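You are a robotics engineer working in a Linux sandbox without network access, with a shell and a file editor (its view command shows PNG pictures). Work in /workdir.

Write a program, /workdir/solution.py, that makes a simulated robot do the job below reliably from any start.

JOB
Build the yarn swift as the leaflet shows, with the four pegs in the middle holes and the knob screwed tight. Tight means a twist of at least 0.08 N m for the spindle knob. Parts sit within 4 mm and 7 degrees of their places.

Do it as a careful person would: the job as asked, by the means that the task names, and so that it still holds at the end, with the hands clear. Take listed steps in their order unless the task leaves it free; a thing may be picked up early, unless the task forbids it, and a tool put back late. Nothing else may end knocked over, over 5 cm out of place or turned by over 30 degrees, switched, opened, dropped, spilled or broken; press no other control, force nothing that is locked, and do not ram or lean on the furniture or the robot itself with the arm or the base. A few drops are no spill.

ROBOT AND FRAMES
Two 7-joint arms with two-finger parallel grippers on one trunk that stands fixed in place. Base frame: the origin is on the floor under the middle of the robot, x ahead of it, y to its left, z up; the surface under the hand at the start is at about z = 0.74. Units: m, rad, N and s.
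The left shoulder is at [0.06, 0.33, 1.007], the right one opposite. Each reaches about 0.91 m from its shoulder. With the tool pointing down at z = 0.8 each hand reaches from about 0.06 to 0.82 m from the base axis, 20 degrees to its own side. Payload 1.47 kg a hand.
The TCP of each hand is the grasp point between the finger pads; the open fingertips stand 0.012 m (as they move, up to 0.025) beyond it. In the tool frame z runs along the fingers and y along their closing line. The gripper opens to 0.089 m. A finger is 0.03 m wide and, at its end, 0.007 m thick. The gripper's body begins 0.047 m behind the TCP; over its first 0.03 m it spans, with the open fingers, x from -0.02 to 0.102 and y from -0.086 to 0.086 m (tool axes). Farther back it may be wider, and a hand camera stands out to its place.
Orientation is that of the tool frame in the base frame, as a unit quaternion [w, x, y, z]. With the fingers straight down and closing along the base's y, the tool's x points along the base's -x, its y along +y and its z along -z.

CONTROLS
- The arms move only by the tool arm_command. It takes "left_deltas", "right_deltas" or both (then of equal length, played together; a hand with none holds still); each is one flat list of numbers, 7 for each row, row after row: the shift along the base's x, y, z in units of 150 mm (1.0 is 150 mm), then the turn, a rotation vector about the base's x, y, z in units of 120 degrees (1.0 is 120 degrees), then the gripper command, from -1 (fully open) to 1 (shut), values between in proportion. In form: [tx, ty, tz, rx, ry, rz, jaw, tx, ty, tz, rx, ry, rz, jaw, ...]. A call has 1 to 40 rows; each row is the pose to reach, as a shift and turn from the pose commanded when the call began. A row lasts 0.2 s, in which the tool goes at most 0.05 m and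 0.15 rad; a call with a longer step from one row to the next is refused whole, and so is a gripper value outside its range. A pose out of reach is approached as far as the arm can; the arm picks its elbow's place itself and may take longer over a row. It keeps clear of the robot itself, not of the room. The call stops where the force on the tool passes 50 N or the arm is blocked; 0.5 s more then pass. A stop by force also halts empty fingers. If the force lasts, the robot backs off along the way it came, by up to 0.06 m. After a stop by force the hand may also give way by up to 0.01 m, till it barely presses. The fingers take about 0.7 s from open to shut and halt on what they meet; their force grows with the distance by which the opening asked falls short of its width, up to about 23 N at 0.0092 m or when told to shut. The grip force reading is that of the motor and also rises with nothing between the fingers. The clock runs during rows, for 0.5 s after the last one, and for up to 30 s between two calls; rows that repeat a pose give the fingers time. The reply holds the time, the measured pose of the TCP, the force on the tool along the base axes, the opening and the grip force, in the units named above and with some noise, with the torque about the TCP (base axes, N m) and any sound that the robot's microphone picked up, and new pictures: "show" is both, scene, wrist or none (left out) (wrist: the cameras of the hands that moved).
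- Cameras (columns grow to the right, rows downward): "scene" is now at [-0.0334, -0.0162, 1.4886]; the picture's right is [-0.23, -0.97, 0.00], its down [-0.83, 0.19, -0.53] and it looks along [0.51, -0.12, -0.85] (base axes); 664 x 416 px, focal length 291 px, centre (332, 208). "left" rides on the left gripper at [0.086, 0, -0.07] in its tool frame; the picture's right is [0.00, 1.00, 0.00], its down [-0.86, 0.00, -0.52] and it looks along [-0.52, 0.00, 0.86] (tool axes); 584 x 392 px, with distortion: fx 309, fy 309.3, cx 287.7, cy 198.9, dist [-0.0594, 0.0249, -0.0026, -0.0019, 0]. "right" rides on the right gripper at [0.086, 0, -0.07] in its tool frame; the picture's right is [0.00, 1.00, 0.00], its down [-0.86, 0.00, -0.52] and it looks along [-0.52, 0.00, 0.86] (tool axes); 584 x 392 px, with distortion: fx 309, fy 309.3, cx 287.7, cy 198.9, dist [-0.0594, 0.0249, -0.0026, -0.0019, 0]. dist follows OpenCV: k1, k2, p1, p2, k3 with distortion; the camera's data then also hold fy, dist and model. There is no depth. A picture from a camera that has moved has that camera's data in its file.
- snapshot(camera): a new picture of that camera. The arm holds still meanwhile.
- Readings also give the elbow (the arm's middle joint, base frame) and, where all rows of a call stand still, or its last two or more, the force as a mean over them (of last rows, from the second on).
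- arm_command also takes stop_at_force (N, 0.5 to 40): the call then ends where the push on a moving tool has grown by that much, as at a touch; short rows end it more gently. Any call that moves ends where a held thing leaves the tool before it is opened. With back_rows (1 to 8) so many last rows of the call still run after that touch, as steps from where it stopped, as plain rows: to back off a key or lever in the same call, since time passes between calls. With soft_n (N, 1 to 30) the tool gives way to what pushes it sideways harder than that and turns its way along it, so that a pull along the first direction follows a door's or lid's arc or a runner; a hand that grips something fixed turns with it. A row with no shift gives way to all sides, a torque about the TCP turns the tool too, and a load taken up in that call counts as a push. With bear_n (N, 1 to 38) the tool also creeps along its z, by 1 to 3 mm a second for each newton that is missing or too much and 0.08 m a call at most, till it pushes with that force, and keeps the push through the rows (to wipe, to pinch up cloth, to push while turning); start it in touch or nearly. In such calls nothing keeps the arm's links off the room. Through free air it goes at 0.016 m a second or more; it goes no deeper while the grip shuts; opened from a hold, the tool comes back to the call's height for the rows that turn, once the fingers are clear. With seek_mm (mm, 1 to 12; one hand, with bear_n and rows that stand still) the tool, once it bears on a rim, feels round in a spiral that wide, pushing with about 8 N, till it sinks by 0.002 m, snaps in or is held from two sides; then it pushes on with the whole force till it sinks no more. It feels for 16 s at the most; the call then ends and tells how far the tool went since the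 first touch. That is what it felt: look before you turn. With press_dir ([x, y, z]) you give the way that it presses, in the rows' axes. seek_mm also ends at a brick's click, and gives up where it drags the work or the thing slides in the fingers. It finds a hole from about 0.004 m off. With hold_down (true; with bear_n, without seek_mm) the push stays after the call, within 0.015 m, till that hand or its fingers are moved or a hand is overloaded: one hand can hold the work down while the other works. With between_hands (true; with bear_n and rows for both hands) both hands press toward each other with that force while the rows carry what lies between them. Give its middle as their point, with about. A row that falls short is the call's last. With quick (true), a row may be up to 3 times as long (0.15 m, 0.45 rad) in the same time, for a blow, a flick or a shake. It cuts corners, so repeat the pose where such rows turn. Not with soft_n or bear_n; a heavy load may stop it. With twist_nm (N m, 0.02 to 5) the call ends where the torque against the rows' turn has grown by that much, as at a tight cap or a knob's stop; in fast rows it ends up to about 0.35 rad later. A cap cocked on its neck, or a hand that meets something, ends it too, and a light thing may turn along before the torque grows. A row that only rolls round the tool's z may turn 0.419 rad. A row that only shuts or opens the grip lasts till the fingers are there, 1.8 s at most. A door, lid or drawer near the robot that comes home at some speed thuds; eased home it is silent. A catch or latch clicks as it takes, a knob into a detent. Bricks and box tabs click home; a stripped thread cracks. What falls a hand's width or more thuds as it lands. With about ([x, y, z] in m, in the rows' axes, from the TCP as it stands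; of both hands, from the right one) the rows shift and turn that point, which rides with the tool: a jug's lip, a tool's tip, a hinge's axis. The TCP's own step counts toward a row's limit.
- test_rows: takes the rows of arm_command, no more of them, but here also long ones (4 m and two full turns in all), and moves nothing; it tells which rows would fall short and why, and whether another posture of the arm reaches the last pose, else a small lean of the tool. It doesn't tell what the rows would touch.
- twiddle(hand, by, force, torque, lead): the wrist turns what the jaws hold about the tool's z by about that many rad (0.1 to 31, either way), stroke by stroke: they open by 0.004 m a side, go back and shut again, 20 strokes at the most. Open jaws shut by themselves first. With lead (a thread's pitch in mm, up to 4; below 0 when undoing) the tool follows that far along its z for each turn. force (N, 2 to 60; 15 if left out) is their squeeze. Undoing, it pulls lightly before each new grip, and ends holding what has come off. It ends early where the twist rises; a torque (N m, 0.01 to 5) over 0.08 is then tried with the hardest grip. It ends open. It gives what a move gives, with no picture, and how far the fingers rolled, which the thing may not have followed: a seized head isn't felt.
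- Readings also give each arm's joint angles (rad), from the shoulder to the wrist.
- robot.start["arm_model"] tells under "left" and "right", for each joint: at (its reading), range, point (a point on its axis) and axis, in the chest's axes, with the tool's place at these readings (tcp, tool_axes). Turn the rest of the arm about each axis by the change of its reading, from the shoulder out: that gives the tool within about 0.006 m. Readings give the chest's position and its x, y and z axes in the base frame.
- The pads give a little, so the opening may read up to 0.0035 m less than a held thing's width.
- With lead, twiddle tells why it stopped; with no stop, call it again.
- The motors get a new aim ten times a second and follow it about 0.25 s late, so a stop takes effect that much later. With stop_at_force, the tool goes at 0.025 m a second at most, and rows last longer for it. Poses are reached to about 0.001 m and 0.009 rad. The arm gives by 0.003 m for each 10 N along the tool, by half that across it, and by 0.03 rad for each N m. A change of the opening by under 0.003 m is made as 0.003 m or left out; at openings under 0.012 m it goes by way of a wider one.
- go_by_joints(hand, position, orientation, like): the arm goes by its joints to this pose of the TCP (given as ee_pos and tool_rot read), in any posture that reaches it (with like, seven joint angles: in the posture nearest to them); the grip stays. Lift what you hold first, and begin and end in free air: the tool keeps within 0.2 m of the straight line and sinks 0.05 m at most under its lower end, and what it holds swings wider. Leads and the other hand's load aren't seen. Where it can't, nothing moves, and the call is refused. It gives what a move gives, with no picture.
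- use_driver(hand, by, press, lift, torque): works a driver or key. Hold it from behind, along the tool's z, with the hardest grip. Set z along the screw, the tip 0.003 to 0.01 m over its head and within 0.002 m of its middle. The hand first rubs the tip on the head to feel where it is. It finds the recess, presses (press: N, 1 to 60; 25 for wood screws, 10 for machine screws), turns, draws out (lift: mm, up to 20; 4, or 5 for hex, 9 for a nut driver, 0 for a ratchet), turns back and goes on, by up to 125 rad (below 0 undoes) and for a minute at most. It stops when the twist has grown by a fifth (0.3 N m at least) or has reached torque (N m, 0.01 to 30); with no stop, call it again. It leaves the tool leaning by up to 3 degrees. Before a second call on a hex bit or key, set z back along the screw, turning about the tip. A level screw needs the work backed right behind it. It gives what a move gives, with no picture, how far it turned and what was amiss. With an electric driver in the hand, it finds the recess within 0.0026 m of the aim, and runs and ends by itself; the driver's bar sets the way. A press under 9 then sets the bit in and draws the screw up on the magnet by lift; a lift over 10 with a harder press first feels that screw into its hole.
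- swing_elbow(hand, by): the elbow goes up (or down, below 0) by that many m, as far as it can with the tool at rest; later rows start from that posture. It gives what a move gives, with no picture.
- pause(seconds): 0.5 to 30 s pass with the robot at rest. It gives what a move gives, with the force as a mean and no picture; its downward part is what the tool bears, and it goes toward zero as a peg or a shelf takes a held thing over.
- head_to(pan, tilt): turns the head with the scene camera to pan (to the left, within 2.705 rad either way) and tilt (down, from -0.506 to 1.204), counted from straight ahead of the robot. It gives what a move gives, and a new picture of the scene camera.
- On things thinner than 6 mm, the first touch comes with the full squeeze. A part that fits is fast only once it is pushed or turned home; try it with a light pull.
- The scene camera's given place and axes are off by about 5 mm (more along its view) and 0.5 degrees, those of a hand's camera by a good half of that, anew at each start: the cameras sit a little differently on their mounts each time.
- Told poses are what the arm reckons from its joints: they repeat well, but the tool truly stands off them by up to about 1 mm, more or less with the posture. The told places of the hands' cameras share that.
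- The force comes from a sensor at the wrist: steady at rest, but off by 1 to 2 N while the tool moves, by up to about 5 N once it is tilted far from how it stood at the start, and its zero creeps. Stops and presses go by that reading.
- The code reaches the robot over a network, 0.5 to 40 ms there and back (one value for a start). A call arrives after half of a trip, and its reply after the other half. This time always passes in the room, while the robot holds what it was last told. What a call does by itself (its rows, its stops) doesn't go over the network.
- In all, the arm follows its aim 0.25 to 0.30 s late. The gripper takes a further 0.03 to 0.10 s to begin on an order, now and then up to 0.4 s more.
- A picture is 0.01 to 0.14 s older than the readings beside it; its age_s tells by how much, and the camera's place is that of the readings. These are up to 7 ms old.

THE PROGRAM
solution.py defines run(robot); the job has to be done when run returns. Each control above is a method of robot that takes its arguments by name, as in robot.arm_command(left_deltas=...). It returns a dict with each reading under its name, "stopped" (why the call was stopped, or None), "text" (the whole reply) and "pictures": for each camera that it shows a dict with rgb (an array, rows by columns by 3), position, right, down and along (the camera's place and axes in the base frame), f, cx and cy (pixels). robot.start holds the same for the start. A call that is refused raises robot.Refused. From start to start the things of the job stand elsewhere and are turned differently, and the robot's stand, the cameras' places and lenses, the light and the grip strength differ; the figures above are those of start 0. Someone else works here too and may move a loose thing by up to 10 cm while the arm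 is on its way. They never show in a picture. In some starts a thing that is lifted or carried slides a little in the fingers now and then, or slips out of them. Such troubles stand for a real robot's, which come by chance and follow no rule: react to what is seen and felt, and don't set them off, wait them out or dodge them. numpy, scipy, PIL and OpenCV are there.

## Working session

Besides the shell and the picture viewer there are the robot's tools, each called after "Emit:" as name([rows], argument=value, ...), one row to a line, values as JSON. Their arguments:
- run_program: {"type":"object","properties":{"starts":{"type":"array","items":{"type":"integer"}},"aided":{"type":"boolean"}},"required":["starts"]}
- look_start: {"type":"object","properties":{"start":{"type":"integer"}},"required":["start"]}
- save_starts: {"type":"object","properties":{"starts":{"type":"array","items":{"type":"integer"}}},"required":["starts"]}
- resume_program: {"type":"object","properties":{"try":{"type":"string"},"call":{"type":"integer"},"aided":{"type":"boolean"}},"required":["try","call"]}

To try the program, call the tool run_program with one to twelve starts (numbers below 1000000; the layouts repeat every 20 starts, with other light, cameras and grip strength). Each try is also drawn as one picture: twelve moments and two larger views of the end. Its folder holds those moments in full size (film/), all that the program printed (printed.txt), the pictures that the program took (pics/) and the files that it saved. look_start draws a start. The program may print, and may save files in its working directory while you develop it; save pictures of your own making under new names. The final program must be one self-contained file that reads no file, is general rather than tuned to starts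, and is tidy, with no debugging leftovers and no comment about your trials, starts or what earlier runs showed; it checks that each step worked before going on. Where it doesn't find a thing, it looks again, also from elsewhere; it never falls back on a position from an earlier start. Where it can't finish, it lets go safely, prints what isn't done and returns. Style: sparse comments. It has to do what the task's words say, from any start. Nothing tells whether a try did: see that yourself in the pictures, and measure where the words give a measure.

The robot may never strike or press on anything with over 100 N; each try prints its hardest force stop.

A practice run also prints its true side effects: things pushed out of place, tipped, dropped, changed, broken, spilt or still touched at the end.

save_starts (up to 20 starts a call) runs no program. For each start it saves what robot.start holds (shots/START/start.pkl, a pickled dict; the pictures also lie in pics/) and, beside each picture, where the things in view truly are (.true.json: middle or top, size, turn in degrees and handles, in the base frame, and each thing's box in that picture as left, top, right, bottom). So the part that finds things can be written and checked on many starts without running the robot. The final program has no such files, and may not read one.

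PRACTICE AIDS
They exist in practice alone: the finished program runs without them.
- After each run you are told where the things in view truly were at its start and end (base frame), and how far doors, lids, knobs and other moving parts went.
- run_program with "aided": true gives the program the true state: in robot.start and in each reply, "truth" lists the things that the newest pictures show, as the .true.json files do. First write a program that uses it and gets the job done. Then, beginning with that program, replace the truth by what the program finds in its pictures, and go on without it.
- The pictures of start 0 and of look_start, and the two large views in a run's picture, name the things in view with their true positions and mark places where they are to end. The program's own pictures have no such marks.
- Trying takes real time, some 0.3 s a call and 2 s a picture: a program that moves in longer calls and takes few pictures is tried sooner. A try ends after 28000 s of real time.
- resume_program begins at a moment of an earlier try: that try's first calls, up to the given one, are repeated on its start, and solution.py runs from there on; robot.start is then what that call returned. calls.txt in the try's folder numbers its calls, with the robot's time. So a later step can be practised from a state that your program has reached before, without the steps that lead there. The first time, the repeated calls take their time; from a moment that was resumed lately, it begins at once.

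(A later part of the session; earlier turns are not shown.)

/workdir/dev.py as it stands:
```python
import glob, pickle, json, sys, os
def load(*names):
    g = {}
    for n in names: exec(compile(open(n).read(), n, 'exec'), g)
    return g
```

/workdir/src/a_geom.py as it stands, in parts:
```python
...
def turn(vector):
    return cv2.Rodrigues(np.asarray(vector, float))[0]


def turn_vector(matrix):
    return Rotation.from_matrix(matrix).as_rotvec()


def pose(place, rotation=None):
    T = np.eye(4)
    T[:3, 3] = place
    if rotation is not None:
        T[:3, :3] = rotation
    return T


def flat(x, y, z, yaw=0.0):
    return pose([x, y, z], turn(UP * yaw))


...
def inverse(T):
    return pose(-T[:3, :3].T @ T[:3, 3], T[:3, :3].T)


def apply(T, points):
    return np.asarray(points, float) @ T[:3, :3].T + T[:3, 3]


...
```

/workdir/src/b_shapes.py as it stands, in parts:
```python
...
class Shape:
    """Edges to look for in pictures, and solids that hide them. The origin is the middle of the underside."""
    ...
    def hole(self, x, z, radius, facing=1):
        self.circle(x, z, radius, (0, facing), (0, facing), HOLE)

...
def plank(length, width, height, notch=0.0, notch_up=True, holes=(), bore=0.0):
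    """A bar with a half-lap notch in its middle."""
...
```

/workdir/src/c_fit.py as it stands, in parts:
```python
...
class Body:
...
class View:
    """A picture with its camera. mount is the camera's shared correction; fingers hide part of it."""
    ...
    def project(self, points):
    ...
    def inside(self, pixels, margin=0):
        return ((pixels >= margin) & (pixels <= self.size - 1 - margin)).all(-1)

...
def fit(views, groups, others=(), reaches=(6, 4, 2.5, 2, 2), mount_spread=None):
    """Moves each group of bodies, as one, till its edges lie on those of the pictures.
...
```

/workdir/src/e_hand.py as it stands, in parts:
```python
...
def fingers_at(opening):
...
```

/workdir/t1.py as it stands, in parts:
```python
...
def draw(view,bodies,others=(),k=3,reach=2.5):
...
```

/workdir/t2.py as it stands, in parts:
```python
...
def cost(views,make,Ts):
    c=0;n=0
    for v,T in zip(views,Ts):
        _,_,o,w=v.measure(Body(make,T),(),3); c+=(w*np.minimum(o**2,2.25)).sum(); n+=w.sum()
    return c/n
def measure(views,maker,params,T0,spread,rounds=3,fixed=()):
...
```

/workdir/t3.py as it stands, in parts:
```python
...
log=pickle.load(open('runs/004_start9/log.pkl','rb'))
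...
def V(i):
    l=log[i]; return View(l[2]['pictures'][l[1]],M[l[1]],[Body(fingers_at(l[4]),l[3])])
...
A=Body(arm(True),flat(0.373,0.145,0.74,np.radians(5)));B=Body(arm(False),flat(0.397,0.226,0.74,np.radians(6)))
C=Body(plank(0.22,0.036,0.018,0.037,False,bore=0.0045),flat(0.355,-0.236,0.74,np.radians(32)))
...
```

View /workdir/v/a.png

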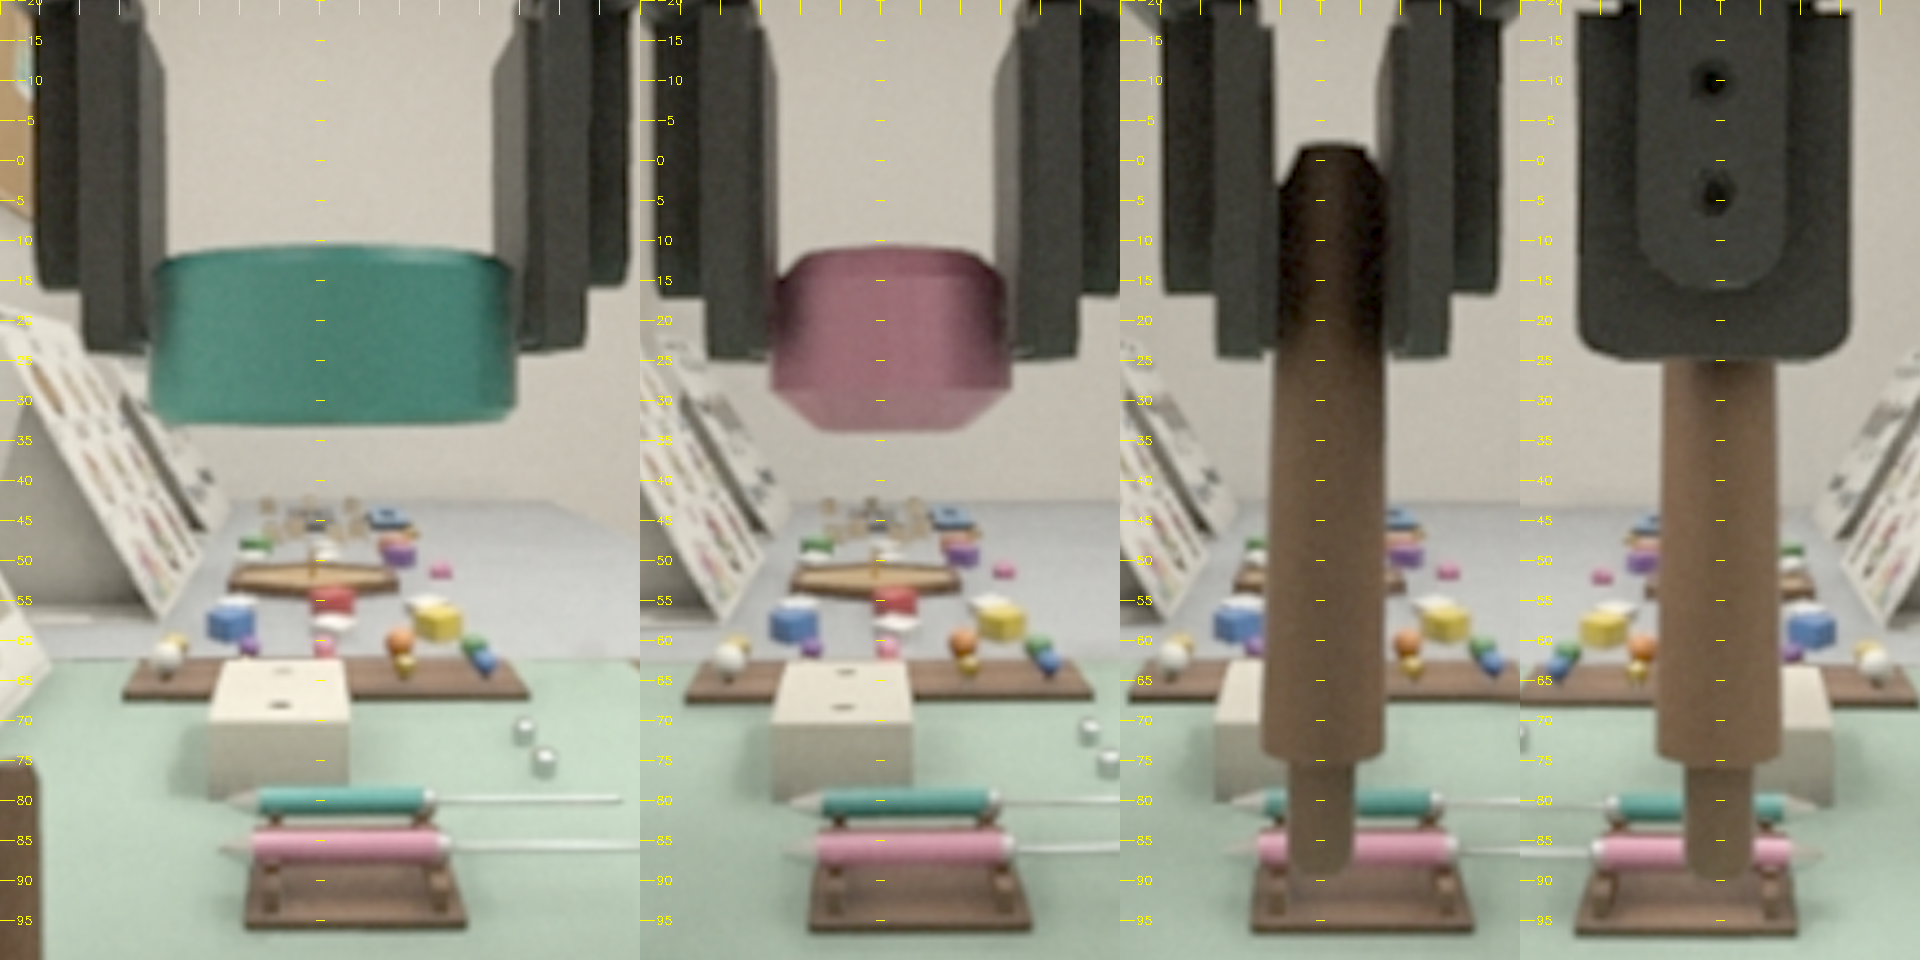

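```bash
cd /workdir; cat > t4.py <<'E'
from t3 import *
def turned(p,hole=None):
    s=Shape(); s.turned(p)
    if hole: s.hole(0,*hole)
    return s
def retone(v,g):
    lin=(v.rgb.astype(np.float32)/150)**g*150/g
    v.tones=cv2.GaussianBlur(lin,(0,0),0.7)@np.float32([[0.33, 1.4, -0.5], [0.33, -1.4, -0.5], [0.33, 0, 1.0]]); return v
log5=pickle.load(open('runs/003_start5/log.pkl','rb'))
mount=Body(None,pose([0.000497,0.002624,-0.001403],turn(np.radians([0.187,0.011,0.018]))))
sp=np.array([0.002,0.002,0.002,0.005,0.005,0.02])
import builtins
for g in (1,1.5,2.2):
    print('gamma',g)
    views=[retone(View(r['pictures']['left'],mount),g) for tag,side,r in log5 if side=='left']
    mk=lambda w,h,hr,b:plank(0.32,w,h,.031,True,[(s*x,hr) for x in (.08,.11,.14) for s in(-1,1)],b)
    measure(views[:4],mk,dict(w=.03,h=.016,hr=.0048,b=.0045),flat(0.48986,0.13902,0.74,np.radians(6.16)),sp)
    measure(views[8:],lambda w,h:plank(0.22,w,h,.037,True),dict(w=.036,h=.018),flat(0.43215,0.00452,0.74,np.radians(162.2)),sp)
    measure([retone(V(i),g) for i in range(1,5)],mk,dict(w=.03,h=.016,hr=.0048,b=.0045),A.T,sp)
    measure([retone(V(i),g) for i in range(5,9)],lambda w,h,b:plank(0.22,w,h,.037,False,bore=b),dict(w=.036,h=.018,b=.0045),C.T,sp)
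E
python3 t4.py | grep -v "^    "
```

```text
left [1.62165409 1.88993344 0.46308518] [-0.03966767 -0.17110176 -0.38784404]
right [ 0.80118841  0.32242754 -1.15345655] [-0.3800333  -0.18872447 -0.16618859]
[0.37275322 0.14444506 0.74      ] 4.7967927115598386
[0.39687273 0.225777   0.74      ] 6.24664170503869
[ 0.35628255 -0.23568122  0.74      ] 32.00224885401016
gamma 1
{'w': 29.8, 'h': 15.92, 'hr': 4.65, 'b': 4.4} 0.21160591162003886
{'w': 35.75, 'h': 17.92} 0.27162525827582323
{'w': 29.75, 'h': 15.9, 'hr': 4.78, 'b': 4.5} 0.15994052107707143
{'w': 35.87, 'h': 18.0, 'b': 4.57} 0.13495605903145766
gamma 1.5
{'w': 29.78, 'h': 15.85, 'hr': 4.8, 'b': 4.55} 0.1972245622283503
{'w': 35.82, 'h': 17.97} 0.2570741096396426
{'w': 29.7, 'h': 16.0, 'hr': 4.87, 'b': 4.6} 0.16134354193929865
{'w': 35.95, 'h': 18.0, 'b': 4.7} 0.13029338164783183
gamma 2.2
{'w': 29.65, 'h': 15.95, 'hr': 4.98, 'b': 4.7} 0.226377335125019
{'w': 35.93, 'h': 17.97} 0.2597572790535872
{'w': 29.62, 'h': 15.95, 'hr': 5.0, 'b': 4.75} 0.18283782675318638
{'w': 36.0, 'h': 18.0, 'b': 4.8} 0.1442075763650879
```

```bash
cd /workdir; cat > t4.py <<'E'
from t3 import *
def turned(p,hole=None):
    s=Shape(); s.turned(p)
    if hole: s.hole(0,*hole)
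    return s
def joint(views,tools,maker,params,rel,fixed=(),sp=np.array([.002]*3+[.01,.01,0])):
    Ts=[t@rel for t in tools]; T0=[t.copy() for t in Ts]
    for it in range(5):
        sh=maker(**params)
        for i,v in enumerate(views):
            b=Body(sh,T0[i].copy() if it==0 else Ts[i]); fit([v],[([b],sp*(1 if it==0 else 0.15))],reaches=(8,5,3,2,2) if it==0 else (3,2,2)); Ts[i]=b.T
        for k in params:
            if k in fixed: continue
            xs=params[k]+np.linspace(-1,1,21)*0.001/(it+1)
            params[k]=float(xs[np.argmin([cost(views,maker(**{**params,k:x}),Ts) for x in xs])])
    print({k:round(v*1000,2) for k,v in params.items()},np.sqrt(cost(views,maker(**params),Ts)))
    for T,t in zip(Ts,T0): print('   ',((T[:3,3]-t[:3,3])*1000).round(2),np.degrees(turn_vector(T[:3,:3]@t[:3,:3].T)).round(2))
    return [Body(maker(**params),T) for T in Ts]
def side(i):
    v=V(i); v.fingers.append(Body(fingers_at(log[i-(i-9)%8+3][4]),log[i][5])); return v
ims=[]
for base,z,mk,p,fx in ((9,0.74,lambda r,c,b,bz:turned([(r-c,0),(r,c),(r,.02-c),(r-c,.02)],(bz,b)),dict(r=.023,c=.0015,b=.0047,bz=.0195),()),
   (17,0.74,lambda r,r0,z0,r1,z1:turned([(r0,0),(r,z0),(r,z1),(r1,.022)]),dict(r=.015,r0=.01,z0=.005,r1=.011,z1=.018),()),
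   (25,0.747,lambda t,t0,r,r1,z1,r2,zs:turned([(t0,0),(t,.0015),(t,zs-1e-5),(r,zs),(r1,z1),(r2,.09)]),dict(t=.0045,t0=.0035,r=.008,r1=.0068,z1=.085,r2=.0045,zs=.015),())):
    Tg=log[base+2][3]; P=flat(Tg[0,3],Tg[1,3],z); rel=inverse(Tg)@P
    vs=[V(base),V(base+1),V(base+2),V(base+3),side(base+6),side(base+7)]
    tools=[Tg,Tg,Tg,log[base+3][3],log[base+6][5],log[base+7][5]]
    if base==25: vs=vs[3:]+[side(base+4),side(base+5)]; tools=tools[3:]+[log[base+4][5],log[base+5][5]]
    bs=joint(vs,tools,mk,p,rel,fx)
    for v,b in list(zip(vs,bs))[(1 if base<25 else 0):][:4]:
        c=v.project(apply(b.T,[0,0,.01 if base<25 else .04])); im=draw(v,[b],k=3); x,y=(c*3).astype(int); im=cv2.copyMakeBorder(im,300,300,300,300,0); ims.append(im[y+80:y+520,x+80:x+520])
cv2.imwrite('v/a.png',np.vstack([np.hstack(ims[i:i+4]) for i in (0,4,8)]))
E
python3 t4.py | tail -n +6
```

```text
{'r': 23.05, 'c': 1.76, 'b': 2.42, 'bz': 17.22} 0.3032629434867534
    [ 2.22  0.59 -1.35] [-0.07  0.05  0.  ]
    [ 1.7   0.65 -0.41] [-0.16  0.14  0.  ]
    [ 0.7   1.59 -0.59] [-0.09  0.05 -0.  ]
    [-0.65  0.27 -0.89] [ 0.02 -0.16  0.  ]
    [-1.61 -1.15 -0.2 ] [0.08 0.24 0.  ]
    [-1.73 -2.01 -0.07] [-0.    0.16 -0.  ]
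{'r': 15.0, 'r0': 8.82, 'z0': 4.93, 'r1': 10.99, 'z1': 17.95} 0.3652782603208682
    [1.43 0.03 0.13] [0.01 0.07 0.  ]
    [ 0.48 -0.2  -0.18] [-0.01  0.04 -0.  ]
    [-0.3  -0.4  -0.07] [-0. -0. -0.]
    [ 1.15  0.43 -0.17] [-0.01  0.01 -0.  ]
    [-1.4  -0.83 -0.32] [0.05 0.02 0.  ]
    [-1.5  -1.62 -0.18] [-0.14 -0.    0.  ]
{'t': 4.25, 't0': 3.4, 'r': 7.88, 'r1': 6.79, 'z1': 85.06, 'r2': 4.45, 'zs': 14.87} 0.3731960517056642
    [ 0.64  1.73 -0.91] [0.85 0.04 0.  ]
    [-0.18 -0.94  0.19] [ 0.02 -0.87 -0.  ]
    [-0.56 -0.88 -0.09] [-0.05 -0.77 -0.  ]
    [-0.34 -0.64 -0.11] [0.03 0.15 0.  ]
    [ 0.08 -0.8  -0.17] [0.03 0.13 0.  ]
```

View /workdir/v/a.png

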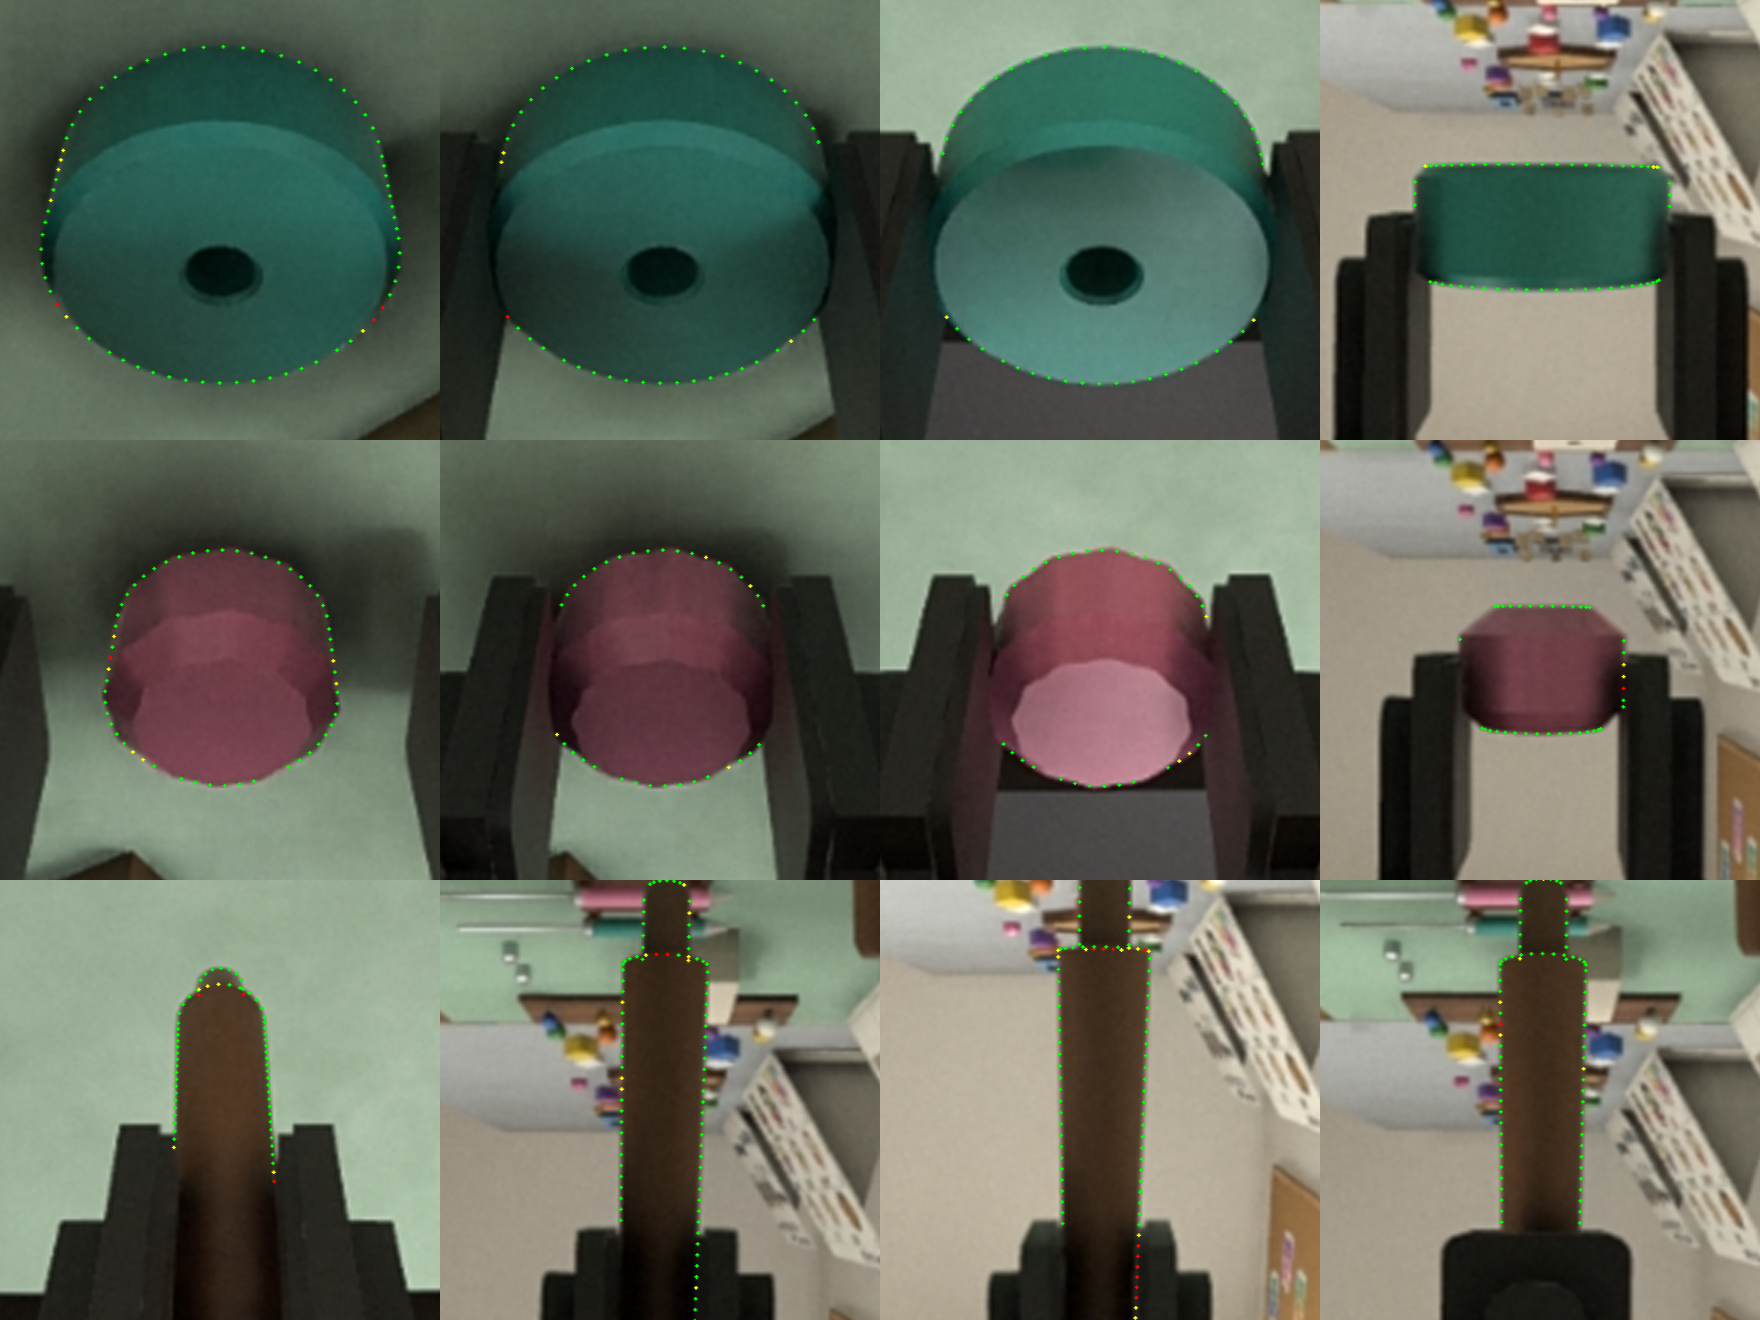

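```bash
cd /workdir; cat > t5.py <<'E'
from t1 import *
def chroma(rgb):
    l=np.log(cv2.GaussianBlur(rgb.astype(np.float32),(0,0),0.8)+8)
    c=np.dstack([l[...,0]-l[...,1],l[...,2]-l[...,1],l.mean(2)])
    g=(c[...,0]<-0.02)&(c[...,0]>-0.4)&(c[...,1]<-0.03)&(c[...,1]>-0.5)&(c[...,2]>4)
    m=np.median(c[g],0); return c-m,m,g.mean()
ims=[]
st={}
for s in range(20):
    d=pickle.load(open('shots/%d/start.pkl'%s,'rb'))
    for cam,p in d['pictures'].items():
        c,m,fr=chroma(p['rgb']); st.setdefault('table '+cam,[]).append(np.r_[m,fr])
        f='shots/%d/pics/000_%s.true.json'%(s,cam)
        if not os.path.exists(f): continue
        v=View(p,Body(None,np.eye(4)))
        for t in json.load(open(f))['things']:
            if t['name'] not in('spindle foot','cross foot','swift arm','spacer ring','spindle knob','peg holder','yarn peg'): continue
            sz=np.array(t['size']); T=flat(*t['centre'][:2],0.74,np.radians(t['yaw']))
            h=0.018 if 'foot' in t['name'] else 0.06 if t['name']=='yarn peg' else sz[2]
            P=np.array([[a*sz[0],b*sz[1],h] for a in np.linspace(-.3,.3,9) for b in (-.15,0,.15)])
            px=v.project(apply(T,P)); ok=v.inside(px,2)
            if ok.mean()>0.9 and cam!='scene':
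                px=px[ok].round().astype(int); st.setdefault(t['name'],[]).append(np.median(c[px[:,1],px[:,0]],0))
np.set_printoptions(precision=2,suppress=True,linewidth=200)
for k,v in st.items():
    v=np.array(v); print(k,len(v),'min',v.min(0),'p20',np.percentile(v,20,0),'med',np.median(v,0),'max',v.max(0))
for s in (0,3,10,17):
    d=pickle.load(open('shots/%d/start.pkl'%s,'rb')); row=[]
    for cam in('scene','right'):
        p=d['pictures'][cam]; c,m,_=chroma(p['rgb']); c=c[:392,:584] if cam!='scene' else c[:392,80:]
        row+= [np.clip(np.dstack([128+c[...,1]*300,128+0*c[...,2],128+c[...,0]*200]),0,255).astype(np.uint8)]
    ims.append(np.hstack(row))
cv2.imwrite('v/a.png',cv2.resize(np.vstack([np.hstack(ims[:2]),np.hstack(ims[2:])]),None,fx=.8,fy=.8,interpolation=cv2.INTER_AREA))
E
python3 t5.py
```

```text
table scene 20 min [-0.17 -0.23  4.62  0.06] p20 [-0.15 -0.21  4.84  0.1 ] med [-0.12 -0.18  4.92  0.11] max [-0.06 -0.1   5.1   0.19]
table right 20 min [-0.16 -0.23  4.79  0.22] p20 [-0.14 -0.2   4.93  0.5 ] med [-0.11 -0.16  5.01  0.52] max [-0.06 -0.1   5.37  0.64]
cross foot 12 min [ 0.39 -0.15 -0.71] p20 [ 0.41 -0.11 -0.69] med [ 0.42 -0.09 -0.59] max [ 0.46 -0.02 -0.45]
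spacer ring 10 min [-0.74  0.06 -0.29] p20 [-0.67  0.06 -0.23] med [-0.61  0.07 -0.18] max [-0.52  0.07 -0.07]
yarn peg 43 min [ 0.19 -0.25 -1.78] p20 [ 0.39 -0.22 -1.2 ] med [ 0.42 -0.21 -1.09] max [ 0.48  0.05 -0.79]
spindle knob 7 min [0.46 0.28 0.08] p20 [0.5  0.29 0.13] med [0.57 0.3  0.14] max [0.63 0.32 0.26]
peg holder 6 min [ 0.29 -0.18 -0.24] p20 [ 0.3  -0.17 -0.24] med [ 0.3  -0.17 -0.19] max [ 0.32 -0.14  0.01]
table left 20 min [-0.15 -0.23  4.88  0.29] p20 [-0.12 -0.19  4.94  0.37] med [-0.1  -0.17  5.01  0.42] max [-0.05 -0.11  5.12  0.51]
spindle foot 8 min [ 0.39 -0.15 -0.77] p20 [ 0.41 -0.14 -0.71] med [ 0.44 -0.12 -0.63] max [ 0.46 -0.04 -0.51]
swift arm 11 min [ 0.35 -0.26 -0.26] p20 [ 0.35 -0.24 -0.09] med [ 0.36 -0.23 -0.07] max [ 0.37 -0.2  -0.01]
```

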